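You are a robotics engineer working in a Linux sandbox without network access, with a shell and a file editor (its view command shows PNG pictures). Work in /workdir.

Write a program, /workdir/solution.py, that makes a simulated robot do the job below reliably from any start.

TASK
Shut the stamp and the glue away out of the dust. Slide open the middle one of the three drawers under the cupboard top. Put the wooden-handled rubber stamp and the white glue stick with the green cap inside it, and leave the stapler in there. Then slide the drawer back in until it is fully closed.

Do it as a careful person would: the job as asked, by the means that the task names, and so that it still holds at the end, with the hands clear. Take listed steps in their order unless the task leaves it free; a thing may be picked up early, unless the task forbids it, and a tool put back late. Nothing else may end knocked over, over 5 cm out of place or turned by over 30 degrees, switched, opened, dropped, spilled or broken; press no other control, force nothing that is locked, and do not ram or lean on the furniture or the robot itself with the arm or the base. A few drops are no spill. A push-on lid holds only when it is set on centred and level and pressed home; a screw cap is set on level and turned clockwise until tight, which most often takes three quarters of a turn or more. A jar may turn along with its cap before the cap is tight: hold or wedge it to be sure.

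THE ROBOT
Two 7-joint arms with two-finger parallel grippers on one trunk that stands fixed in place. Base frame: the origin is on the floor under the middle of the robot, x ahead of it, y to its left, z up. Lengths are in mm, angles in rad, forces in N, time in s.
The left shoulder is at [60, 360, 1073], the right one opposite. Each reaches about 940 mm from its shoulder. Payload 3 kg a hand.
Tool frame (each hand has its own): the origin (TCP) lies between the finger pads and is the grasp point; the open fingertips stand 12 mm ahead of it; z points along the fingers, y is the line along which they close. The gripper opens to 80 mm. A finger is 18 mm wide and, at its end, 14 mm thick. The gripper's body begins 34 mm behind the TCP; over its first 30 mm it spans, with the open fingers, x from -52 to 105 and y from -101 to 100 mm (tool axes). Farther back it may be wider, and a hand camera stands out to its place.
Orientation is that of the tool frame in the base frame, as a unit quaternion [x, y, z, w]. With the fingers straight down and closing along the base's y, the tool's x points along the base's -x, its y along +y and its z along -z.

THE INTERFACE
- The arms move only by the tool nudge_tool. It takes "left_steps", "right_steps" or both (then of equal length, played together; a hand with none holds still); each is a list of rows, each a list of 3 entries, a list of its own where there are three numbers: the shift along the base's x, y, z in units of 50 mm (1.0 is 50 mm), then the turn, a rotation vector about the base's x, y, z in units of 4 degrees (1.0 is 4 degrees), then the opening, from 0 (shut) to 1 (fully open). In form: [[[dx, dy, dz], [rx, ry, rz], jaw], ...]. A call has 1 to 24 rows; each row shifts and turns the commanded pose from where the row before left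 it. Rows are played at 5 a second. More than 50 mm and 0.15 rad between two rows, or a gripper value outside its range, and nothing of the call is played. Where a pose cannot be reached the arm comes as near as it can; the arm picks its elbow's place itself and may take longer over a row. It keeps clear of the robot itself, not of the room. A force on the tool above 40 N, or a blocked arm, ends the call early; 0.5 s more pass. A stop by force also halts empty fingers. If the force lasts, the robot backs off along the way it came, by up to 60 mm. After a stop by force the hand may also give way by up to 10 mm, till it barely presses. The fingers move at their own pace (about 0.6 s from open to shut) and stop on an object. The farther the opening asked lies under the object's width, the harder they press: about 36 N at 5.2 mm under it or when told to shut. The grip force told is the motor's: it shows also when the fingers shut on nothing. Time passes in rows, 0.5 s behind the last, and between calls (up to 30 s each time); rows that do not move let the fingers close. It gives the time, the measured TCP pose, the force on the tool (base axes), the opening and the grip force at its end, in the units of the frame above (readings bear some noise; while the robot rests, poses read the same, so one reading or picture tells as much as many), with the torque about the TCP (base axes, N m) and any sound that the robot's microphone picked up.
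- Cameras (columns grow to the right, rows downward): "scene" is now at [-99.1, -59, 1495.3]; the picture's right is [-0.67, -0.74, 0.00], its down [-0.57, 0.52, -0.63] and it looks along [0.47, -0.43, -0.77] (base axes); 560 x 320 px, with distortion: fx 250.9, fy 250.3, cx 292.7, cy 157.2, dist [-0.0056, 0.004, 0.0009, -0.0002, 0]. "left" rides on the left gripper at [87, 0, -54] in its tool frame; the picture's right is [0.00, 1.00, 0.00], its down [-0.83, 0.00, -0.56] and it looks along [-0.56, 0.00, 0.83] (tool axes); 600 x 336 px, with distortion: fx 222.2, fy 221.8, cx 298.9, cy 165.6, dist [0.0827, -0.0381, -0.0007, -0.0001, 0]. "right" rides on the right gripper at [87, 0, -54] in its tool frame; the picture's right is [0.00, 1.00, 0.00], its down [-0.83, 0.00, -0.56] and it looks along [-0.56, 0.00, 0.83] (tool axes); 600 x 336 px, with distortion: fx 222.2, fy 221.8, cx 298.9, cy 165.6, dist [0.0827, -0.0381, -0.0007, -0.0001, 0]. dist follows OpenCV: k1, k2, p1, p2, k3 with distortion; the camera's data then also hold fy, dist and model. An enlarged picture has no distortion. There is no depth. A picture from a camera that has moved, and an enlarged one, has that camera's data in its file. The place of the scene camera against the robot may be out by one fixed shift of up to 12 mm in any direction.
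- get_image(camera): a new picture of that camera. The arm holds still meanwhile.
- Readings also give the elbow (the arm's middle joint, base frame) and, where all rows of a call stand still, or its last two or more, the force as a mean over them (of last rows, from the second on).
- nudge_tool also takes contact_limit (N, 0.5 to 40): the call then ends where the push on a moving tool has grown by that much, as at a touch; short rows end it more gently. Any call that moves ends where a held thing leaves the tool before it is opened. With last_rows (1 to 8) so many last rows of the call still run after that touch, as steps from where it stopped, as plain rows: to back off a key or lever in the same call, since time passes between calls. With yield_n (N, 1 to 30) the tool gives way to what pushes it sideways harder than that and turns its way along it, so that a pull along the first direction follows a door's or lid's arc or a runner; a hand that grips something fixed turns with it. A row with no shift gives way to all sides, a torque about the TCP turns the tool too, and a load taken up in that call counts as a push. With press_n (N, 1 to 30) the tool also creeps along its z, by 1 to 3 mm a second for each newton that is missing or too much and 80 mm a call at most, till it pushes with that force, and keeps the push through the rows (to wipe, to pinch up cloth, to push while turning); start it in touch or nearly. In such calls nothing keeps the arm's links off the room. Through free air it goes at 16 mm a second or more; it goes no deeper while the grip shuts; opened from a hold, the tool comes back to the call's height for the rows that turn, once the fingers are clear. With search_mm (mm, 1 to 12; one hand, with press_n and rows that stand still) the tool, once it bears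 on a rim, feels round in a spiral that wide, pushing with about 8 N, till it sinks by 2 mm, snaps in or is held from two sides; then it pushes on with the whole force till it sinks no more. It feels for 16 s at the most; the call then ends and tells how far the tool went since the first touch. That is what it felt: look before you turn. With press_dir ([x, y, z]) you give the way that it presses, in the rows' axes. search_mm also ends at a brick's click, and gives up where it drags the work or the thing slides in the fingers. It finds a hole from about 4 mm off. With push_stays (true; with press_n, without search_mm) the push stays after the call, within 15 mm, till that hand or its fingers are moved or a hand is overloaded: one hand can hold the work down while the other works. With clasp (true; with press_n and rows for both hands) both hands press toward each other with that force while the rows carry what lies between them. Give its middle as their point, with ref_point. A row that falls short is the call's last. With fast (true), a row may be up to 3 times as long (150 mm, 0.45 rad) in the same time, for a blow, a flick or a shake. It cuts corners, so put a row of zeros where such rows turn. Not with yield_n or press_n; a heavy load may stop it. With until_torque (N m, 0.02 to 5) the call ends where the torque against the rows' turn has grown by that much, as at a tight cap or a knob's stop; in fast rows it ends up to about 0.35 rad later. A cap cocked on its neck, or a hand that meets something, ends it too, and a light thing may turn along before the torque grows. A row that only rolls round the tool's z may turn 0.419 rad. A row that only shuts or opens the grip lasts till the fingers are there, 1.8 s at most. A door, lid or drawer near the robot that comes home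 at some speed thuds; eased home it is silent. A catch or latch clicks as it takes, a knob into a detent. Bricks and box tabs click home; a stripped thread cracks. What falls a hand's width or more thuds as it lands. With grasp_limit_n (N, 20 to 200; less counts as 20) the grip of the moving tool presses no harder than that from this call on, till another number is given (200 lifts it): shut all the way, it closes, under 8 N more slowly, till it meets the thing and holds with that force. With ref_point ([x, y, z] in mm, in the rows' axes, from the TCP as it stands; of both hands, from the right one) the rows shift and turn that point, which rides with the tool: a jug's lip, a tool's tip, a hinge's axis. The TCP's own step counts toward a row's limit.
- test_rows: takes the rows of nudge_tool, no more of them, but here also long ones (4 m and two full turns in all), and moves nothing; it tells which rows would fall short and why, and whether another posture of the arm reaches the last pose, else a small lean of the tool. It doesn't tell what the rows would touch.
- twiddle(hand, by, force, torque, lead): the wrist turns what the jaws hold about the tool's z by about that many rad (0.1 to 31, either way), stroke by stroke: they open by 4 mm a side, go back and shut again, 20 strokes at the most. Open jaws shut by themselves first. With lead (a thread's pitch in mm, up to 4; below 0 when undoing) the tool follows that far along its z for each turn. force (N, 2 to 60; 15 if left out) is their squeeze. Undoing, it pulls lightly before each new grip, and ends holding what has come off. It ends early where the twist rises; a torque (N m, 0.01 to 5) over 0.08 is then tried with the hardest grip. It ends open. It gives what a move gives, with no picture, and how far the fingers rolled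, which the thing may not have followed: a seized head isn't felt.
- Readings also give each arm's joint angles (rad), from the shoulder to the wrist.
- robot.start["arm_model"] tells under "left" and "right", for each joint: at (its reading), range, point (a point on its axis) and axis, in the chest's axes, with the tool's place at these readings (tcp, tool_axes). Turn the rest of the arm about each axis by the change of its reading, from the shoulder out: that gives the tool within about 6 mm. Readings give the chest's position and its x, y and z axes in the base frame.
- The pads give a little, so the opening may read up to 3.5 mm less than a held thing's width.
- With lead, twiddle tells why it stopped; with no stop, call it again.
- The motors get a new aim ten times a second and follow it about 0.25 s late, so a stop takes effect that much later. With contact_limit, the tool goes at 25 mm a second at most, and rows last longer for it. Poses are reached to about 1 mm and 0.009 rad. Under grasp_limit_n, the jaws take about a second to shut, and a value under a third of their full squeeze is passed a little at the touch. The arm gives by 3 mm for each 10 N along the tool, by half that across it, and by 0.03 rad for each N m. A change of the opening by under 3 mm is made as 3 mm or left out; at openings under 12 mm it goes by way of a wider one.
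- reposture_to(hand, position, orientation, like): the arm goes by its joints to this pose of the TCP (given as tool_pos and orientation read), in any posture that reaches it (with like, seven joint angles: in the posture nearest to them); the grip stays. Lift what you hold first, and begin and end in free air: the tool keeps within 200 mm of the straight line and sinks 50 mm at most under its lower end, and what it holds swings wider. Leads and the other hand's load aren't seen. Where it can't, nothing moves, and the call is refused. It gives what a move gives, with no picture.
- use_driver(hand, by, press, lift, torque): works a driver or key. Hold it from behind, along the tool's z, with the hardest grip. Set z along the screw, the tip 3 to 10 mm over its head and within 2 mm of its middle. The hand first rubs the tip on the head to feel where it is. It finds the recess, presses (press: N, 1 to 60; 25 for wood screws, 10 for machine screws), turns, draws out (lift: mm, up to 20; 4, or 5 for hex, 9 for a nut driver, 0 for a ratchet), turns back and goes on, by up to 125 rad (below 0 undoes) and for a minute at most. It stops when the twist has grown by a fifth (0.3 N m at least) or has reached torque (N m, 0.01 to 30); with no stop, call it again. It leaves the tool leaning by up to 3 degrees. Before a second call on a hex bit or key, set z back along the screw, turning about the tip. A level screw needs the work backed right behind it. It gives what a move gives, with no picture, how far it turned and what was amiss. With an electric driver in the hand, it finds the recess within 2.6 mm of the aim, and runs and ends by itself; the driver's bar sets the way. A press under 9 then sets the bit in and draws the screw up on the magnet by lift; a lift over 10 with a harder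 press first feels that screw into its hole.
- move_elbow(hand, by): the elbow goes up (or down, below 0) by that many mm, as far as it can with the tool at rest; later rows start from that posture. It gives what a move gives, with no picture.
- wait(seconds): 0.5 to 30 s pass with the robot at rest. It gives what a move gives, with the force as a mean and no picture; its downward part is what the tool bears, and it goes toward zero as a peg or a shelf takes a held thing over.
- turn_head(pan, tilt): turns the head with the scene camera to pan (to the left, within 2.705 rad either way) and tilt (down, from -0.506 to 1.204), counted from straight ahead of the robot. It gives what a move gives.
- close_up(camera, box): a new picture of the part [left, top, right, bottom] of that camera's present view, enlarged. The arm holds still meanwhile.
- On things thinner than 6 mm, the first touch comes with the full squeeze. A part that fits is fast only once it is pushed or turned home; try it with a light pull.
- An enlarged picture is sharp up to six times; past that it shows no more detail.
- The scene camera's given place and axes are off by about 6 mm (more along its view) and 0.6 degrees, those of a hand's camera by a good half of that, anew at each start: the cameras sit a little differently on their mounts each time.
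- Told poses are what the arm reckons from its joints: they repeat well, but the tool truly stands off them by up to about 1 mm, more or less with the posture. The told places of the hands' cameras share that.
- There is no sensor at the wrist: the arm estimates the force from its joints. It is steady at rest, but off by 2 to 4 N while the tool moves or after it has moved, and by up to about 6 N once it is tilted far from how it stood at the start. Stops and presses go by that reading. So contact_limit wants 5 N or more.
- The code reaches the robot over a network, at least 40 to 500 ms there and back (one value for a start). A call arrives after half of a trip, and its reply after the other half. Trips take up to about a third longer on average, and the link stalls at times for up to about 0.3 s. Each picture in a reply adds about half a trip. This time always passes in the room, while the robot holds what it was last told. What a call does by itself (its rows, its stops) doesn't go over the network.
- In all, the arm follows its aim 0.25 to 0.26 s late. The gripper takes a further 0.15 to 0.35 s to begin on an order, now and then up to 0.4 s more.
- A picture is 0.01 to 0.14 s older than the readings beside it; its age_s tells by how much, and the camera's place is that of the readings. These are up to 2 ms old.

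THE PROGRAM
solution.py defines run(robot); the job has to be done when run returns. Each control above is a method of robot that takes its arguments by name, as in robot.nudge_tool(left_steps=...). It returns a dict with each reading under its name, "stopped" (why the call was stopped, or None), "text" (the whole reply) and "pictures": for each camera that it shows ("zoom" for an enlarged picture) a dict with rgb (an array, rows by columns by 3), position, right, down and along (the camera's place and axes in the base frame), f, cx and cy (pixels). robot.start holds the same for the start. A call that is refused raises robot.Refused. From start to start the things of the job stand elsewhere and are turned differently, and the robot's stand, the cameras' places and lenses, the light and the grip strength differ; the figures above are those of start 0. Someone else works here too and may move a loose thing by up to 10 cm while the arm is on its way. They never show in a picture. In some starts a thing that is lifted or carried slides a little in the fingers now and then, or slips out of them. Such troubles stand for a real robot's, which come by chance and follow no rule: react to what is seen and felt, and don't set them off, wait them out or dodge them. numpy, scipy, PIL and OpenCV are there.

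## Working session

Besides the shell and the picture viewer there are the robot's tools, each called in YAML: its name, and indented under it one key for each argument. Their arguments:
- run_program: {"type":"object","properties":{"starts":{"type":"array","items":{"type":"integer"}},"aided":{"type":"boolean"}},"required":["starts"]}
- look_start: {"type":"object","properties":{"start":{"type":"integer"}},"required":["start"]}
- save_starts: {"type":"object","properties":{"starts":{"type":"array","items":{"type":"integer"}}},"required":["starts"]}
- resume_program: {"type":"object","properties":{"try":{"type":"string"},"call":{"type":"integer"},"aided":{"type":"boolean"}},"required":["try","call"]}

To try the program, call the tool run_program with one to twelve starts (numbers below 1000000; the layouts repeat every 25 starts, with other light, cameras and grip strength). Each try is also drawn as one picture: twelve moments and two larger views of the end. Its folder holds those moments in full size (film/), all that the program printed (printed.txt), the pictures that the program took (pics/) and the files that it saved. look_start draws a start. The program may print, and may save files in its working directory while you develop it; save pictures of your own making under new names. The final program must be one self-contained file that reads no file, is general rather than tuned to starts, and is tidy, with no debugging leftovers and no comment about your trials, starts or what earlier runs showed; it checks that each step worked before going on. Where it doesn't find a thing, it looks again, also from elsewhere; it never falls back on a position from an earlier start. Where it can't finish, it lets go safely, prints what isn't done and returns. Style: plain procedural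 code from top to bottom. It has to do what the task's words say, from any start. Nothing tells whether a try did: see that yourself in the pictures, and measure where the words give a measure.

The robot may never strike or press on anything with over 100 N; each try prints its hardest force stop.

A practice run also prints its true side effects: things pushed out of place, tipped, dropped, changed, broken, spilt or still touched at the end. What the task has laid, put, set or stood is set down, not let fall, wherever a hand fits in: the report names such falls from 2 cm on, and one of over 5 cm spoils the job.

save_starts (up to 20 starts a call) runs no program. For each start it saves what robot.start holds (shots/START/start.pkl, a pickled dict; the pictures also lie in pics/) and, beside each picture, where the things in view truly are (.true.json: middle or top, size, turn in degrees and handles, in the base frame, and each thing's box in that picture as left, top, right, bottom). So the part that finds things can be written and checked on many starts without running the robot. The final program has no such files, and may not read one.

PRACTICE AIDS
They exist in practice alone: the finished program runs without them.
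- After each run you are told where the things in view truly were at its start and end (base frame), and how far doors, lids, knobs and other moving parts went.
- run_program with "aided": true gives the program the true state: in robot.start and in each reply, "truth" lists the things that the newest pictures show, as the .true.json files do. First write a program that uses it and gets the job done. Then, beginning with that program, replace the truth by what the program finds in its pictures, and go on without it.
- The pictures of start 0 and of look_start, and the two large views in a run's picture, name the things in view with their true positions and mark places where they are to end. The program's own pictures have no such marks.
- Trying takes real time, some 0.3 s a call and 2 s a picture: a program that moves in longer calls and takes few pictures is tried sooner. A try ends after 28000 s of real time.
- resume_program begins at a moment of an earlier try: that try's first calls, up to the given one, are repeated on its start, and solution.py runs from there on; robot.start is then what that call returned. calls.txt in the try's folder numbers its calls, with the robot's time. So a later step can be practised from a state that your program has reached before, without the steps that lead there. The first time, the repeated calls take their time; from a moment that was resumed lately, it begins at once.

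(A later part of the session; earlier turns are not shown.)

```bash
cd /workdir && cat src/30_see.py src/35_look.py
```

```text
# ---------------------------------------------------------------- pictures

FINGER_OUTLINE = np.array([(160, 220), (228, 220), (228, 285), (165, 336), (0, 336), (0, 315), (70, 295)])
PAD_OUTLINE = np.array([(9, 48, -5), (9, 47.3, 8.6), (9, 38, 8.8), (3, 36, 6.7), (-3, 36.7, 3), (-9, 40, 5),
                        (-9, 39.4, -5), (-9, 47.2, -5)])


def ramp(values, low, high):
    """-1 at low and beyond, +1 at high and beyond."""
    return np.clip((2 * values - low - high) / (high - low), -1, 1).astype(np.float32)


def material_layers(rgb, free):
    """For each material, from -1 to 1, how well each pixel suits it.

    The stamp's beech differs from the cupboard's oak only by a few degrees of hue.
    """
    red, green, blue = cv2.split(cv2.GaussianBlur(rgb, (0, 0), 0.8) + 1)
    warmth = (red - blue) / red
    wood = np.minimum(ramp(warmth, 0.22, 0.38), ramp(red / green, 1.1, 1.2))
    soft = cv2.split((cv2.GaussianBlur(rgb, (0, 0), 1.2) / 255) ** 1.5)
    hue = np.degrees(np.arctan2(soft[0] - soft[1], soft[1] - soft[2]))
    oak = free & (wood > 0) & (hue > 36) & (hue < 56)
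    oak_hue, oak_red = (np.median(hue[oak]), np.median(red[oak])) if oak.any() else (45, 128)
    redder = hue - cv2.medianBlur(np.uint8(np.where(oak, hue, oak_hue) * 4 + 0.5), 121) / 4
    return {"beech": np.min([wood, ramp(redder, 0.8, 3.6), ramp(redder, 14, 10)], 0),
            "green": ramp((green - np.maximum(red, blue)) / green, 0.05, 0.3),
            "metal": ramp(warmth, 0.55, 0.1),
            "plain": -wood,
            "dull": np.min([-wood, ramp(blue / oak_red, 0.95, 0.75), ramp(blue / green, 1.5, 1.25)], 0)}


def edge_layers(rgb):
    """The cosine and sine of twice the edges' direction, weighted by how clear the edges are."""
    down, across = np.gradient(np.log(cv2.GaussianBlur(rgb, (0, 0), 0.7) + 12), axis=(0, 1))
    products = (across ** 2 + down ** 2, across ** 2 - down ** 2, 2 * across * down)
    strength, upright, slant = (cv2.GaussianBlur(product.mean(2), (0, 0), 0.8) for product in products)
    strength += 0.5 * cv2.GaussianBlur(strength, (0, 0), 4) + 1e-4
    return {"upright": upright / strength, "slant": slant / strength}


def make_view(picture):
    """A hand camera's picture as undistorted layers, which are zero where the fingers hide the room."""
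    lens = np.array([[picture["f"], 0, picture["cx"]], [0, picture["fy"], picture["cy"]], [0, 0, 1]])
    rgb = np.asarray(picture["rgb"], np.float32)
    free = np.ones(rgb.shape[:2], np.float32)
    cv2.fillPoly(free, [FINGER_OUTLINE, FINGER_OUTLINE * [-1, 1] + [rgb.shape[1], 0]], 0)
    rgb, free = (cv2.undistort(image, lens, np.array(picture["dist"], float)) for image in (rgb, free))
    free = cv2.erode(free, np.ones((3, 3)), borderValue=0) > 0.99
    view = {name: layer * free for name, layer in {**material_layers(rgb, free), **edge_layers(rgb)}.items()}
    axes = np.float32([picture["right"], picture["down"], picture["along"]])
    view.update(free=np.float32(free), light=cv2.GaussianBlur(rgb[..., 1], (0, 0), 0.8) + 2,
                eye=np.float32(picture["position"]), axes=axes, matrix=np.float32(lens @ axes))
    return view


def sample(view, layer, points):
    """The values of one of the view's layers where the points show in it; zero outside the picture."""
    u, v, depth = np.moveaxis((np.float32(points) - view["eye"]) @ view["matrix"].T, -1, 0)
    u, v = (np.where(depth > 10, np.clip(w / np.maximum(depth, 10), -9, 9999), np.float32(-9)) for w in (u, v))
    return cv2.remap(view[layer], u, v, cv2.INTER_LINEAR)


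def grid(*spans):
    """All combinations of the values, one a row."""
    return np.stack(np.meshgrid(*spans, indexing="ij"), -1).reshape(-1, len(spans)).astype(float)


def rate_all(rate, tries):
    """The ratings of many tries, worked out part by part."""
    return np.concatenate([rate(part) for part in np.array_split(tries, len(tries) // 8000 + 1)])


def best_of(rate, tries, steps):
    """The best of the tries, refined on two finer grids round it."""
    best = tries[rate_all(rate, tries).argmax()]
    for scale in (1, 0.5):
        tries = best + scale * grid(*[step * np.arange(-2, 3) if step else [0] for step in steps])
        best = tries[rate(tries).argmax()]
    return best


def unit(vectors):
    """The vectors scaled to a length of one."""
    return vectors / (np.linalg.norm(vectors, axis=-1, keepdims=True) + 1e-9)


def camera_error(views):
    """How far the camera sits from its told place, in the tool frame, going by the black finger pads."""
    def rate(errors):
        total = 0
        for view in views:
            axes = tool_axes(view["pose"])
            for side in (-1, 1):
                corners = view["pose"][:3] + PAD_OUTLINE * [1, side, 1] @ axes.T
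                edges = np.roll(corners, -1, 0) - corners
                outward = np.tile(0.6 * side * unit(np.cross(corners - view["eye"], edges)), (4, 1))
                points = np.concatenate([corners + edges * part for part in (0.2, 0.4, 0.6, 0.8)])
                points = points - (errors @ axes.T)[:, None]
                step = sample(view, "light", points + outward) / sample(view, "light", points - outward)
                total = total + np.tanh(2 * np.log(step)).mean(1)
        return total
    return best_of(rate, grid(*[np.arange(-10.5, 10.6, 0.75)] * 3), [0.4] * 3)


# ---------------------------------------------------------------- finding the handles

def handle_match(view, spots):
    """For each spot (x, y), how much more a handle there looks like metal than what lies beside it."""
    bar = grid([0], np.linspace(-38, 38, 9), [0])
    posts = grid([10, 16, 22], [-HANDLE_HALF, HANDLE_HALF], [0])
    middles = np.c_[spots, np.full(len(spots), HANDLE_Z)][:, None]
    match = 0
    for line, aside in ((bar, [11, 0, 0]), (posts, [0, 13, 0])):
        sides = (middles + line - aside, middles + line + aside)
        beside = np.max([sample(view, "metal", points) for points in sides], 0)
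        seen = np.min([sample(view, "free", points) for points in sides], 0)
        match = match + ((sample(view, "metal", middles + line) - beside) * seen).mean(1) / 2
    return match


def fit_handle(view, guess):
    """The place of the handle near a guess, or None if there is none."""
    spots = guess + grid(*[np.arange(-16, 16.1, 0.5)] * 2)
    match = handle_match(view, spots)
    return spots[match > 0.85 * match.max()].mean(0) if match.max() > 0.55 else None


def spot_drawers(view):
    """Roughly where the middle one of three handles in a row is, or None."""
    spots = grid(np.arange(400, 850, 3), np.arange(-560, 120, 4))
    matches = np.array([rate_all(lambda part: handle_match(view, part), spots + [0, side * DRAWER_PITCH])
                        for side in (-1, 0, 1)])
    best = (matches.sum(0) + matches.min(0)).argmax()
    return spots[best] if matches[:, best].min() > 0.3 else None


# ---------------------------------------------------------------- finding the stamp and the glue

def circle(count):
    """The cosines and sines of so many evenly spaced angles."""
    turns = np.arange(count) * 2 * np.pi / count
    return np.c_[np.cos(turns), np.sin(turns)]


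# What a thing looks like, in its own frame. BODY: points within it, by the layer that they show in.
# RIM: points on its sharp edges, with the edge's direction. LIMB: points on the outline of its round
# parts, as (height, radius, share sideways, share lengthways).
BODY = {"glue": [("green", grid([-6, 6], [-6, 6], [66, 78, 90])), ("plain", grid([-6, 6], [-6, 6], [8, 24, 40]))],
        "stamp": [("beech", np.r_[grid([-24, -8, 8, 24], [-9, 9], [12]), grid([0], [0], [30, 42]),
                                  grid([-7, 7], [-7, 7], [55, 68])])]}
RIM = {"glue": np.c_[circle(16) * 11.8, np.full(16, 95), circle(16)[:, ::-1] * [-1, 1], np.zeros(16)],
       "stamp": np.r_[grid(np.linspace(-27, 27, 10), [-14.7, 14.7], [16], [1], [0], [0]),
                      grid([-30.5, 30.5], np.linspace(-12, 12, 6), [16], [0], [1], [0])]}
LIMB = {"glue": grid(np.linspace(5, 92, 12), [12.3], [-1, 1], [0]),
        "stamp": np.r_[np.c_[np.full(32, 62), np.full(32, 15.4), circle(32)], grid([24, 31], [7.2], [-1, 1], [0])]}
GOOD_MATCH = {"glue": 0.55, "stamp": 0.42}


def turned(vectors, places):
    """Vectors of a thing's own frame along the base's axes, for each of the places."""
    axes = Rotation.from_euler("ZX", places[:, 3:], degrees=True).as_matrix()
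    return np.float32(vectors @ axes.swapaxes(1, 2))


def colour_match(views, name, places):
    """For each place and view, how well the thing's colours show there. A view in which it may be hidden counts little."""
    parts = [(layer, places[:, None, :3] + turned(points, places)) for layer, points in BODY[name]]
    matches = [np.min([sample(view, layer, points).mean(1) for layer, points in parts], 0) for view in views]
    return np.maximum(np.array(matches).T, -0.3)


def outline_match(views, name, places):
    """For each place and view, how well the picture's edges run along the thing's outline."""
    feet, limb = np.float32(places[:, None, :3]), np.float32(LIMB[name])
    rim, along = feet + turned(RIM[name][:, :3], places), turned(RIM[name][:, 3:], places)
    axis = turned(np.array([[0, 0, 1]]), places)
    centres = feet + axis * limb[:, :1]
    matches = []
    for view in views:
        sight = unit(centres - view["eye"])
        sideways = unit(np.cross(sight, axis))
        outward = sideways * limb[:, 2:3] + np.cross(sight, sideways) * limb[:, 3:]
        points = np.concatenate([rim, centres + outward * limb[:, 1:2]], 1)
        normals = np.concatenate([np.cross(rim - view["eye"], along), outward], 1)
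        u, v = np.moveaxis(unit(normals @ view["axes"][:2].T), -1, 0)
        agreement = sample(view, "upright", points) * (u * u - v * v) + sample(view, "slant", points) * 2 * u * v
        matches.append(agreement.mean(1))
    return np.array(matches).T


def thing_match(views, name, places):
    """For each place and view, how well the thing shows there: about 0 for nothing, 1 at best."""
    return 0.4 * colour_match(views, name, places) + outline_match(views, name, places)


def fit_thing(views, name, guess, reach):
    """The place within reach of a guess at which the views show the thing best, and its match in each view."""
    turns = np.arange(-16, 17, 4) if guess[4] else np.arange(0, 180, 12) if name == "stamp" else [0]
    tries = guess + grid(*[np.arange(-reach, reach + 0.1, 2)] * 2, [0], turns, [0])
    place = best_of(lambda places: thing_match(views, name, places).sum(1), tries,
                    [0.8, 0.8, 0, 2 * (len(turns) > 1), 0])
    return place, thing_match(views, name, place[None])[0]


def search(views, name, x, y, *heights):
    """Fit the thing, standing and lying, where its colours show best on level surfaces; return the best fit."""
    fits = []
    for z in heights:
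        standing = grid(np.arange(*x, 6), np.arange(*y, 6), [z], [0, 45, 90, 135] if name == "stamp" else [0], [0])
        lying = grid(np.arange(*x, 9), np.arange(*y, 9), [z + WIDTH[name] / 2], np.arange(0, 360, 20), [90])
        for places, count in ((standing, 4), (lying, 2)):
            rates = rate_all(lambda part: colour_match(views, name, part).sum(1), places)
            for _ in range(count):
                guess = places[rates.argmax()]
                fits.append(fit_thing(views, name, guess, 12))
                rates[np.linalg.norm(places[:, :2] - guess[:2], axis=1) < 18] = -np.inf
    return max(fits, key=lambda fit: fit[1].sum())


# ---------------------------------------------------------------- finding what else stands about

CELL = 5


def cells_over(x, y):
    """The middles of the cells that tile a rectangle, in rows and columns."""
    return np.stack(np.meshgrid(np.arange(*x, CELL), np.arange(*y, CELL), indexing="ij"), -1) + CELL / 2


def unexplained(views, layer, cells, z, solids):
    """The cells away from the known solids that show in a layer at height z in every view that sees them."""
    points = np.concatenate([cells, np.full(cells.shape[:2] + (1,), z)], 2)
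    rates = np.array([sample(view, layer, points) for view in views])
    return (rates.min(0) > -0.2) & (rates.max(0) > 0.2) & (gaps(points[:, :, None], 0, solids) > 7)


def boxes_round(cells, filled, z, least_area):
    """A solid over the heights z round each patch of filled cells, the largest first."""
    patches, count = ndimage.label(ndimage.binary_opening(filled, np.ones((4, 4))))
    solids = []
    for patch in sorted((cells[patches == i + 1] for i in range(count)), key=len, reverse=True):
        if len(patch) * CELL ** 2 > least_area:
            middle, size, yaw = cv2.minAreaRect(np.float32(patch))
            if size[0] < size[1]:
                size, yaw = size[::-1], yaw - 90
            solids.append(np.r_[middle, np.mean(z), np.array(size) / 2 + CELL, (z[1] - z[0]) / 2, yaw, 0])
    return solids


# ---------------------------------------------------------------- looking about

# Poses of the right hand for its camera; x and y count from the middle drawer's handle.
HANDLE_POSES = [(-40, 0, 900, 0, 0, -15), (-30, 25, 930, 0, 0, -18)]
DRAWER_POSES = [(190, 0, 920, 0, 0, -20), (150, 35, 950, -15, 0, -10)]
SURVEY_POSES = [(20, -60, 1040, 0, 0, 22), (170, 40, 1010, 0, 0, 20), (120, 150, 1040, -70, 0, -2),
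                (50, 190, 1010, -25, 0, 24)]
FURTHER_POSES = [(-20, 40, 1100, 0, 0, 20), (40, -40, 990, 0, 0, 8), (120, -30, 1000, 25, 0, 20),
                 (120, 220, 1000, 0, 0, 15)]


def take_view(job):
    """A view from the right hand, as it stands now with open fingers."""
    view = make_view(job["robot"].get_image(camera="right")["pictures"]["right"])
    view["pose"] = measured_pose(job, "right", job["pose"]["right"])
    view["eye"] += tool_axes(view["pose"]) @ job["camera_error"]
    return view


def look_from(job, poses, x=0.0):
    """Views from those of the poses that the right hand can get to."""
    poses = shifted(poses, job["handle"][0] + x, job["handle"][1])
    views = [take_view(job) for pose in poses if travel(job, "right", pose)]
    if not views:
        raise GiveUp("the right hand cannot get to a place to look from")
    return views


def measure_drawer(job):
    """Find the cupboard by its outer handles, and measure how far the middle one stands out. True if seen."""
    for pose in HANDLE_POSES:
        view = look_from(job, [pose])[0]
        right, middle, left = (fit_handle(view, job["handle"] + offset)
                               for offset in ([0, -DRAWER_PITCH], [-job["pulled"], 0], [0, DRAWER_PITCH]))
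        if right is not None and middle is not None and left is not None:
            job["handle"] = np.array([(right[0] + left[0]) / 2, middle[1]])
            job["pulled"] = max(job["handle"][0] - middle[0], 0)
            return True
    return False


def find_drawers(job):
    """Find the row of three drawers, and on the way the place of the hand's camera."""
    for x, y in ((0, 0), (0, 130), (-60, -90), (70, 60)):
        go(job, "right", [shifted(HOME["right"], x, y)], 80)
        job["camera_error"] = np.zeros(3)
        far = take_view(job)
        job["handle"] = spot_drawers(far)
        if job["handle"] is not None:
            job["camera_error"] = camera_error([far] + look_from(job, HANDLE_POSES[:1]))
            if measure_drawer(job):
                return
    raise GiveUp("the three drawers were not found")


def top_spans(job):
    """The ranges of x and y over which things can stand on the cupboard."""
    return job["handle"][0] + np.add(TOP_X, [8, -14]), job["handle"][1] + np.array([-1, 1]) * (TOP_HALF - 10)


def survey(job, names):
    """Find the named things on the cupboard, looking from further places if need be, and the clutter there."""
    job["views"] = []
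    for name in names:
        job["place"].pop(name, None)
    for poses, heights in ((SURVEY_POSES, [TOP_Z]), (FURTHER_POSES, [TOP_Z, SCALE_Z])):
        go_home(job)
        job["views"] += look_from(job, poses)
        for name in names:
            place, matches = search(job["views"], name, *top_spans(job), *heights)
            if (matches > GOOD_MATCH[name]).sum() >= 2:
                job["place"][name] = place
        if all(name in job["place"] for name in names):
            break
    cells, known = cells_over(*top_spans(job)), surroundings(job) + thing_solids(job)
    low = unexplained(job["views"], "plain", cells, TOP_Z + 8, known)
    tall = ndimage.binary_closing(low & unexplained(job["views"], "dull", cells, TOP_Z + 35, known), iterations=2)
    job["clutter"] = (boxes_round(cells, low, (TOP_Z, TOP_Z + 22), 1500)
                      + boxes_round(cells, ndimage.binary_dilation(tall) & low, (TOP_Z, TOP_Z + 74), 5000))


def look_in_drawer(job, names):
    """Find the named things in the open drawer, if they are there, and the stapler."""
    go_home(job)
    views = look_from(job, DRAWER_POSES, -job["pulled"])
    x = job["handle"][0] + np.array([INSIDE_X + 5 - job["pulled"], TOP_X[0] + 10])
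    y = job["handle"][1] + np.array([-1, 1]) * (INSIDE_HALF - 5)
    for name in names:
        job["place"].pop(name, None)
        place, matches = search(views, name, x, y, FLOOR_Z)
        if matches.mean() > GOOD_MATCH[name]:
            job["place"][name] = place
    cells = cells_over(x, y)
    dark = boxes_round(cells, unexplained(views, "plain", cells, FLOOR_Z + 46, thing_solids(job)), (FLOOR_Z, 708), 2500)
    if dark and dark[0][4] < 32:
        job["stapler"] = np.r_[dark[0][:3] + [job["pulled"], 0, 0], 75, 19, dark[0][5:]]
    elif job["stapler"] is None:
        raise GiveUp("the open drawer with the stapler in it cannot be seen")


def still_there(job, name):
    """Look again on the way to a thing. True if it, and the other thing on top, are where they were."""
    view = take_view(job)
    for other, place in job["place"].items():
        if place[2] >= TOP_Z:
            near, match = fit_thing([view], other, place, 4)
            spans = [np.clip(middle + np.array([-120, 120]), *span) for middle, span in zip(place, top_spans(job))]
            found, best = search([view], other, *spans, TOP_Z)
            gone = other == name and match[0] < GOOD_MATCH[name] / 2
            elsewhere = best[0] > max(match[0] + 0.1, GOOD_MATCH[other])
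            if gone or elsewhere and np.linalg.norm(found[:2] - place[:2]) > (7 if other == name else 25):
                return False
    job["views"].append(view)
    job["place"][name], _ = fit_thing(job["views"], name, job["place"][name], 2)
    return True
```

```bash
cd /workdir && ls dev runs && cat dev/hooks.py dev/exp_grip.py dev/slips.py
```

```text
dev:
a.png
aid_run.py
aid_see.py
b.png
c1.py
c2.py
cam.py
e1.py
e2.py
e3.py
e4.py
e5.py
exp_grip.py
fake.py
hooks.py
kin.py
lib0.py
m0.png
m1.png
mont.py
mp.py
ov.py
p1.py
p2.py
p3.py
p4.py
p5.py
p6.py
p7.py
p8.py
p9.py
pl.py
pull.py
slips.py
smoke.py
src_016
src_aided
t1.py
t2.py
t3.py
v0.py
v1.py
v10.py
v11.py
v12.py
v2.py
v3.py
v4.py
v5.py
v6.py
v7.py
v8.py
v9.py

runs:
002_start1
003_start0
004_start15
005_start15
006_start9
007_start9
008_start0
009_start0
010_start0
010_start1
011_start0
012_start2
012_start3
012_start4
012_start5
012_start6
012_start7
013_start10
013_start11
013_start12
013_start2
013_start4
013_start5
013_start6
013_start7
013_start8
013_start9
014_start12
014_start17
014_start2
014_start4
014_start5
014_start6
014_start7
014_start8
015_start0
015_start1
015_start9
016_start27
016_start28
016_start35
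016_start36
016_start37
016_start38
016_start39
016_start40
016_start41
016_start42
016_start43
016_start44
017_start27
017_start42
017_start44
018_start27
018_start4
018_start44
019_start4
019_start44


# ---------------------------------------------------------------- DEV HOOKS
import pickle, inspect
np.set_printoptions(precision=1, suppress=True, linewidth=220)
NAMES={'stamp':'rubber stamp','glue':'glue stick'}
COUNT=[0]; TRUE={}; LOGF=open('log.txt','w',buffering=1)
def L(job,*a): print(f"{job['state']['time']:.0f}",*a,file=LOGF)
def note(job,r,where):
    t=r.get('truth'); t=t['things'] if isinstance(t,dict) else t
    T={}
    for a in t or []: T.setdefault(a['name'],{}).update(a)
    for n,a in T.items():
        if 'centre' not in a: continue
        if n in TRUE and 'drawer' not in n and not job['carrying'] and a['centre'][2]>790 and np.linalg.norm(np.subtract(a['centre'],TRUE[n]['centre']))>4 and not TRUE[n].get('held'):
            print('  MOVED',round(job['state']['time']),where,n,TRUE[n]['centre'],a['centre'],a.get('tilt'))
        TRUE[n]=dict(a,held=job['carrying'])
    if job['carrying']:
        for m in NAMES.values():
            if m in TRUE: TRUE[m]['held']=True
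    return T
_take_reading=take_reading
def take_reading(job,reply):
    _take_reading(job,reply); who=[f.function for f in inspect.stack()[1:4]]; note(job,reply,who[-1])
    h='left' if 'slide_by_front' in [f.function for f in inspect.stack()] else 'right'
    L(job,'mv',who,reply[h+'_tool_pos'],'F',reply[h+'_ft_force'],'open',reply[h+'_opening'],'q',reply[h+'_joint angles'],reply['stopped'],[(TRUE[m]['centre'],TRUE[m]['tilt']) for m in NAMES.values() if m in TRUE])
    if reply['stopped'] and 'as much as was asked' not in str(reply['stopped']): print('  STOP',reply['time'],who,reply[h+'_tool_pos'],reply['stopped'])
    if 'heard' in reply['text']: print('  SOUND',reply['time'],who,[l for l in reply['text'].split('\n') if 'heard' in l])
    return reply
def take_view(job):
    r=job["robot"].get_image(camera="right"); view = make_view(r["pictures"]["right"])
    view["pose"] = measured_pose(job, "right", job["pose"]["right"])
    view["eye"] += tool_axes(view["pose"]) @ job["camera_error"]
    who=[f.function for f in inspect.stack()[1:] if f.function not in ('look_from','<listcomp>')][0]; COUNT[0]+=1
    pickle.dump({'pic':r["pictures"]["right"],'truth':note(job,r,who),'pose':view['pose'],'err':job['camera_error'],'pulled':job['pulled'],'handle':job.get('handle'),'place':dict(job['place'])},open(f'{COUNT[0]:03d}_{who}.pkl','wb'))
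    return view
def terr(n,p):
    a=TRUE.get(NAMES[n])
    if a is None: return ''
    c=p[:3]+turned(np.array([[0,0,{'glue':48.5,'stamp':39}[n]]]),p[None])[0,0]
    return f"err {c-a['centre']} {(p[3]-a['yaw']+90)%180-90:.0f} tilt {a['tilt']}"
JOB=[None]
_search=search
def search(views,name,x,y,*z):
    p,m=_search(views,name,x,y,*z); L(JOB[0],'search',inspect.stack()[1].function,name,p,' '.join(f'{v:.2f}' for v in m),terr(name,p)); return p,m
def wrap(name,after):
    f=globals()[name]
    def g(job,*a,**k):
        JOB[0]=job; r=f(job,*a,**k); after(job,r,*a); return r
    globals()[name]=g
wrap('find_drawers',lambda job,r: L(job,'handle',job['handle'],'cam',job['camera_error'],job['pulled'],TRUE.get('middle cupboard drawer',{}).get('handles')))
wrap('measure_drawer',lambda job,r: L(job,'measure',r,job['handle'],round(job['pulled'],2)))
wrap('survey',lambda job,r,n: L(job,'clutter',len(job['views']),*[c[:7]-np.r_[job['handle'],0,0,0,0,0] for c in job['clutter']]))
wrap('look_in_drawer',lambda job,r,n: L(job,'stapler',job['stapler'][[0,1,6]]-[job['pulled'],0,0],TRUE.get('stapler',{}).get('centre')))
def _st(job,r,n):
    L(job,'still',n,r,terr(n,job['place'][n]))
    if not r: print('  VETO',round(job['state']['time']),n,terr(n,job['place'][n]))
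wrap('still_there',_st)
def _pl(job,w,n): L(job,'plan',n,None if w is None else (w[0][0].round().tolist(),w[0][-1].round().tolist(),len(w[0]),w[1]))
wrap('plan_move',_pl)
def _pk(job,r,n,g,o):
    L(job,'pick',n,r,job['state']['right_opening']);print(n[0].upper() if r else 'nopick '+n,end=' ')
wrap('pick_up',_pk)
def _sd(job,r,g):
    d=job['pose']['right'][2]-g[2];L(job,'down',r,round(d,1));print(('in' if g[2]<790 else 'rest')+f'{d:+.0f}'+('' if r else ' FAILED'),end='; ')
wrap('set_down',_sd)
wrap('shut_drawer',lambda job,r: print('shut',r,round(job['pulled'],1),'t',round(job['state']['time'])))
def _tr(job,r,h,g):
    if not r: L(job,'NOWAY',h,job['pose'][h],g)
wrap('travel',_tr)

DEEP={'stamp':49,'glue':68}
def run(robot):
    job = {"robot": robot, "state": robot.start, "pose": {}, "pulled": 0, "stapler": None, "clutter": [],
           "place": {}, "carrying": False, "doubted": np.zeros(3), "failed": [], "rests": dict.fromkeys(THINGS, 0)}
    for hand in ("left", "right"):
        job["pose"][hand] = measured_pose(job, hand, np.zeros(6))
    go(job, "left", [PARK["left"]], 80); go(job, "right", [HOME["right"]], 80); settle_at_home(job); find_drawers(job)
    job["clutter"] = [box(*top_spans(job), (TOP_Z, TOP_Z + 100))]
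    survey(job,list(THINGS)); GRIP_Z.update(DEEP); job['carrying']=True
    for name in THINGS:
        go_home(job)
        good=reachable(job,name,standing_grasps(name,job['place'][name]),WIDE)
        if not len(good): print('no grasp',name); continue
        g=good[(good[:,7]+np.abs(good[:,5])).argmin(),:6]; print('\n',name,g)
        go(job,'right',[shifted(g,back=95,z=40),shifted(g,back=95)],WIDE)
        for i in range(9 if name=='stamp' else 5):
            a=TRUE[NAMES[name]]
            if a['tilt']>10 or np.linalg.norm(np.subtract(a['centre'][:2],g[:2]))>45: print('gone',a['centre'],a['tilt']); break
            g[:2]=a['centre'][:2]
            go(job,'right',[shifted(g,back=40)],WIDE); drive(job,'right',[g],WIDE,mm=10,contact_limit=12)
            o=set_fingers(job,'right',0)
            def st(): 
                a=TRUE[NAMES[name]]; return f"{job['state']['right_opening']}/{np.subtract(a['centre'],job['state']['right_tool_pos']).round().astype(int).tolist()}/{a['tilt']}"
            out=[st()]
            if i==0: take_view(job)
            ok=rise(job,g[2]+105,0); out.append(st())
            if ok:
                take_view(job)
                ok=drive(job,'right',[shifted(g,z=105,x=-30,y=20),shifted(g,z=105,y=30),shifted(g,z=105)],0,mm=6); out.append(st())
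            print(*out,end=' ')
            if ok: set_down(job,g)
            set_fingers(job,'right',WIDE); rise(job,g[2]+50,WIDE); take_reading(job,robot.wait(seconds=1)); print()
        rise(job,1000,WIDE)
import re,glob,sys,numpy as np,ast
for f in sorted(sum([glob.glob(f'/workdir/runs/{a}_start*/log.txt') for a in sys.argv[1:]],[])):
    out=[];prev=None;name=None
    for l in open(f):
        m=re.match(r"(\d+) mv (\[.*?\]) (\[.*?\]) F (\[.*?\]) open (\S+) q \[.*?\] (.*) (\[\(.*\)\])",l)
        if m:
            t=int(m[1]);who=m[2];p=np.array(ast.literal_eval(m[3]));th=ast.literal_eval(m[7]);o=float(m[5])
            if name and len(th)==2:
                c,tilt=th[name=='glue'];d=np.array(c)-p
                if 'left the tool' in m[6]: out.append(f'OUT@{t-t0}s,z{p[2]:.0f}');name=None
                elif 'set_fingers' in who: name=None
                elif abs(d[2]-d0[2])>2.5 or abs(tilt-tilt0)>4: out.append(f"slid{d[2]-d0[2]:.0f}/tilt{tilt-tilt0}@{t-t0}s o{o}");d0=d;tilt0=tilt
            prev=(t,p,th)
        elif ' pick ' in l and 'True' in l:
            name=l.split()[2];t0,p,th=prev;c,tilt0=th[(name=='glue')*(len(th)-1)];d0=np.array(c)-p;out.append('|'+name[0].upper())
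    print(f.split('/')[-2],*out)
```

```bash
cd /workdir && grep -v ' mv ' runs/017_start44/log.txt | cut -c1-200 | tail -70; cat runs/017_start44/printed.txt; ls runs/017_start44 runs/018_start44 runs/019_start44
```

```text
10 measure True [ 529.4 -146.7] 0.35
10 handle [ 529.4 -146.7] cam [-6.2  0.9  2.5] 0.34883987563148366 [[529.0, -145.0, 705.0]]
79 stapler [ 438.9 -148.2    0. ] [438.0, -145.0, 665.0]
95 search survey stamp [ 798.6 -161.9  800.    87.     0. ] 0.51 0.67 0.25 -0.06 err [ 1.6 -0.9  0. ] -1 tilt 0
95 search survey glue [ 745.  -103.1  800.     0.     0. ] 0.96 0.94 0.87 0.92 err [ 0.  -2.1  0.5] -65 tilt 0
95 clutter 4 [204.  228.5 811.  112.5  90.   11.    0. ] [116.5 -24.  811.   77.5  35.   11.  -90. ] [369.  271.  811.   57.5  37.5  11.   90. ] [114.  -24.  837.   77.5  32.5  37.   90. ]
100 plan glue ([745.0, -103.0, 876.0, 135.0, 0.0, 0.0], [428.0, -205.0, 725.0, 105.0, 0.0, 0.0], 4, 76)
109 search still_there stamp [ 794.6 -159.9  800.    87.     0. ] 0.53 err [-2.4  1.1  0. ] -1 tilt 0
109 search still_there glue [ 743.4 -100.3  800.     0.     0. ] 0.88 err [-1.6  0.7  0.5] -65 tilt 0
109 still glue True err [-0.4 -1.3  0.5] -65 tilt 0
112 search still_there stamp [ 794.2 -159.5  800.   276.     0. ] 0.41 err [-2.8  1.5  0. ] 8 tilt 0
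112 search still_there glue [ 743.4 -100.7  800.     0.     0. ] 0.96 err [-1.6  0.3  0.5] -65 tilt 0
112 still glue True err [-0.4 -0.9  0.5] -65 tilt 0
117 pick glue True 24.0
139 search survey stamp [ 795.8 -163.1  800.   100.     0. ] 0.47 0.47 0.23 0.07 err [-1.2 -2.1  0. ] 12 tilt 0
139 search survey glue [ 745.8 -101.5  800.     0.     0. ] 0.95 1.00 0.88 0.92 err [-0.2 -1.5  0.5] -58 tilt 0
139 clutter 4 [204.  228.5 811.  112.5  90.   11.    0. ] [116.5 -24.  811.   77.5  35.   11.  -90. ] [369.  271.  811.   57.5  37.5  11.   90. ] [114.  -21.5 837.   75.   32.5  37.   90. ]
145 plan glue ([746.0, -102.0, 876.0, -45.0, 0.0, 0.0], [428.0, -205.0, 725.0, -75.0, 0.0, 0.0], 4, 76)
150 search still_there stamp [ 799.4 -165.5  800.   228.     0. ] 0.47 err [ 2.4 -4.5  0. ] -40 tilt 0
150 search still_there glue [ 746.2 -101.1  800.     0.     0. ] 1.01 err [ 0.2 -1.1  0.5] -58 tilt 0
150 still glue True err [-0.2 -1.5  0.5] -58 tilt 0
153 search still_there stamp [ 838.6 -184.1  815.    15.    90. ] 0.35 err [ 51.7 -60.8 -24. ] -73 tilt 0
153 search still_there glue [ 746.2 -100.7  800.     0.     0. ] 1.07 err [ 0.2 -0.7  0.5] -58 tilt 0
153 still glue True err [ 0.2 -1.1  0.5] -58 tilt 0
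158 pick glue True 23.8
165 down False 181.5
178 search look_in_drawer glue [ 467.4 -205.9  661.   257.    90. ] 1.02 0.94 err [ 0.2 -1.  -1. ] -1 tilt 90
178 stapler [ 436.4 -148.2    0. ] [438.0, -145.0, 665.0]
192 search survey stamp [ 798.6 -163.1  800.   268.     0. ] 0.52 0.62 0.57 0.54 err [ 1.6 -2.1  0. ] 0 tilt 0
192 clutter 4 [204.  228.5 811.  112.5  90.   11.    0. ] [116.5 -24.  811.   77.5  35.   11.   90. ] [369.  271.  811.   57.5  37.5  11.  -90. ] [114.  -24.  837.   77.5  32.5  37.   90. ]
197 plan stamp ([799.0, -163.0, 858.0, 180.0, 0.0, -20.0], [428.0, -89.0, 707.0, -75.0, 0.0, -20.0], 4, 76)
207 search still_there stamp [ 795.  -160.7  800.    90.     0. ] 0.68 err [-2.   0.3  0. ] 2 tilt 0
207 still stamp True err [ 1.6 -1.7  0. ] 0 tilt 0
210 search still_there stamp [ 794.6 -161.9  800.    94.     0. ] 0.49 err [-2.4 -0.9  0. ] 6 tilt 0
210 still stamp True err [ 1.2 -1.3  0. ] -1 tilt 0
215 pick stamp True 30.1
240 search survey stamp [ 748.8 -126.3  815.   214.    90. ] 0.32 0.49 0.66 0.73 err [ 1. -2. -1.] 1 tilt 89
240 clutter 4 [204.  231.  811.  112.5  87.5  11.   -0. ] [116.5 -24.  811.   77.5  35.   11.  -90. ] [369.  271.  811.   57.5  37.5  11.   90. ] [114.  -24.  837.   77.5  32.5  37.   90. ]
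245 plan stamp ([716.0, -78.0, 818.0, 94.0, 0.0, -16.0], [787.0, -127.0, 818.0, 100.0, 0.0, -16.0], 4, 66)
251 search still_there stamp [ 753.6 -120.3  815.   220.    90. ] 0.41 err [ 2.6  1.5 -1. ] 7 tilt 89
251 still stamp True err [ 0.9 -1.6 -1. ] 2 tilt 89
254 search still_there stamp [ 708.8 -179.9  815.   163.    90. ] 0.10 err [ -5.8 -50.6  -1. ] -50 tilt 89
254 still stamp True err [ 1.1 -0.8 -1. ] 3 tilt 89
260 pick stamp True 29.3
280 search survey stamp [ 733.  -144.7  815.    47.    90. ] 0.23 0.35 0.10 0.09 err [ 0.5 -2.3 -1. ] 5 tilt 89
295 search survey stamp [ 734.2 -144.3  815.    45.    90. ] 0.22 0.34 0.10 0.10 0.21 0.29 0.38 0.34 err [ 0.8 -2.9 -1. ] 3 tilt 89
295 clutter 8 [204.  231.  811.  112.5  87.5  11.   -0. ] [116.5 -24.  811.   77.5  35.   11.  -90. ] [369.  273.5 811.   55.   37.5  11.   90. ] [114.  -21.5 837.   75.   32.5  37.   90. ]
306 search look_in_drawer stamp [ 474.8 -116.7  649.   168.     0. ] 0.22 0.35 err [-286.2   52.3 -128. ] -54 tilt 89
306 stapler [ 436.4 -148.2    0. ] [438.0, -145.0, 665.0]
378 measure True [ 529.7 -147. ] 0.1
G   STOP 118.4 ['drive', 'rise', 'move_thing'] [744.6, -101.2, 934.7] stopped in row 4 (right hand): the held thing left the tool; the commanded pose is now the measured one
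G   STOP 165.4 ['drive', 'set_down', 'g'] [428.3, -204.9, 906.5] stopped in row 5 (right hand): the held thing left the tool; the commanded pose is now the measured one
  SOUND 165.4 ['drive', 'set_down', 'g'] ['heard: thud']
in+182 FAILED; S   STOP 220.4 ['drive', 'move_thing', 'fill_drawer'] [697.5, -144.0, 964.2] stopped in row 12 (right hand): the held thing left the tool; the commanded pose is now the measured one
  MOVED 260 g rubber stamp [726.0, -92.0, 816.0] [724.0, -97.0, 816.0] 89
S   STOP 262.2 ['drive', 'rise', 'move_thing'] [716.4, -77.1, 921.7] stopped in row 7 (right hand): the held thing left the tool; the commanded pose is now the measured one
shut True 0.1 t 378
Not done: the stamp was not seen in the drawer.
runs/017_start44:
001_find_drawers.pkl
002_find_drawers.pkl
003_measure_drawer.pkl
004_look_in_drawer.pkl
005_look_in_drawer.pkl
006_survey.pkl
007_survey.pkl
008_survey.pkl
009_survey.pkl
010_still_there.pkl
011_still_there.pkl
012_survey.pkl
013_survey.pkl
014_survey.pkl
015_survey.pkl
016_still_there.pkl
017_still_there.pkl
018_look_in_drawer.pkl
019_look_in_drawer.pkl
020_survey.pkl
021_survey.pkl
022_survey.pkl
023_survey.pkl
024_still_there.pkl
025_still_there.pkl
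026_survey.pkl
027_survey.pkl
028_survey.pkl
029_survey.pkl
030_still_there.pkl
031_still_there.pkl
032_survey.pkl
033_survey.pkl
034_survey.pkl
035_survey.pkl
036_survey.pkl
037_survey.pkl
038_survey.pkl
039_survey.pkl
040_look_in_drawer.pkl
041_look_in_drawer.pkl
042_measure_drawer.pkl
calls.txt
film
film.png
log.txt
pics
printed.txt
solution.py

runs/018_start44:
001_find_drawers.pkl
002_find_drawers.pkl
003_measure_drawer.pkl
004_survey.pkl
005_survey.pkl
006_survey.pkl
007_survey.pkl
008_run.pkl
009_run.pkl
010_run.pkl
011_run.pkl
012_run.pkl
calls.txt
film
film.png
log.txt
pics
printed.txt
solution.py

runs/019_start44:
001_find_drawers.pkl
002_find_drawers.pkl
003_measure_drawer.pkl
004_survey.pkl
005_survey.pkl
006_survey.pkl
007_survey.pkl
008_run.pkl
009_run.pkl
010_run.pkl
011_run.pkl
012_run.pkl
013_run.pkl
014_run.pkl
015_run.pkl
016_run.pkl
017_run.pkl
018_run.pkl
019_run.pkl
020_run.pkl
021_run.pkl
022_run.pkl
023_run.pkl
calls.txt
film
film.png
log.txt
pics
printed.txt
solution.py
```

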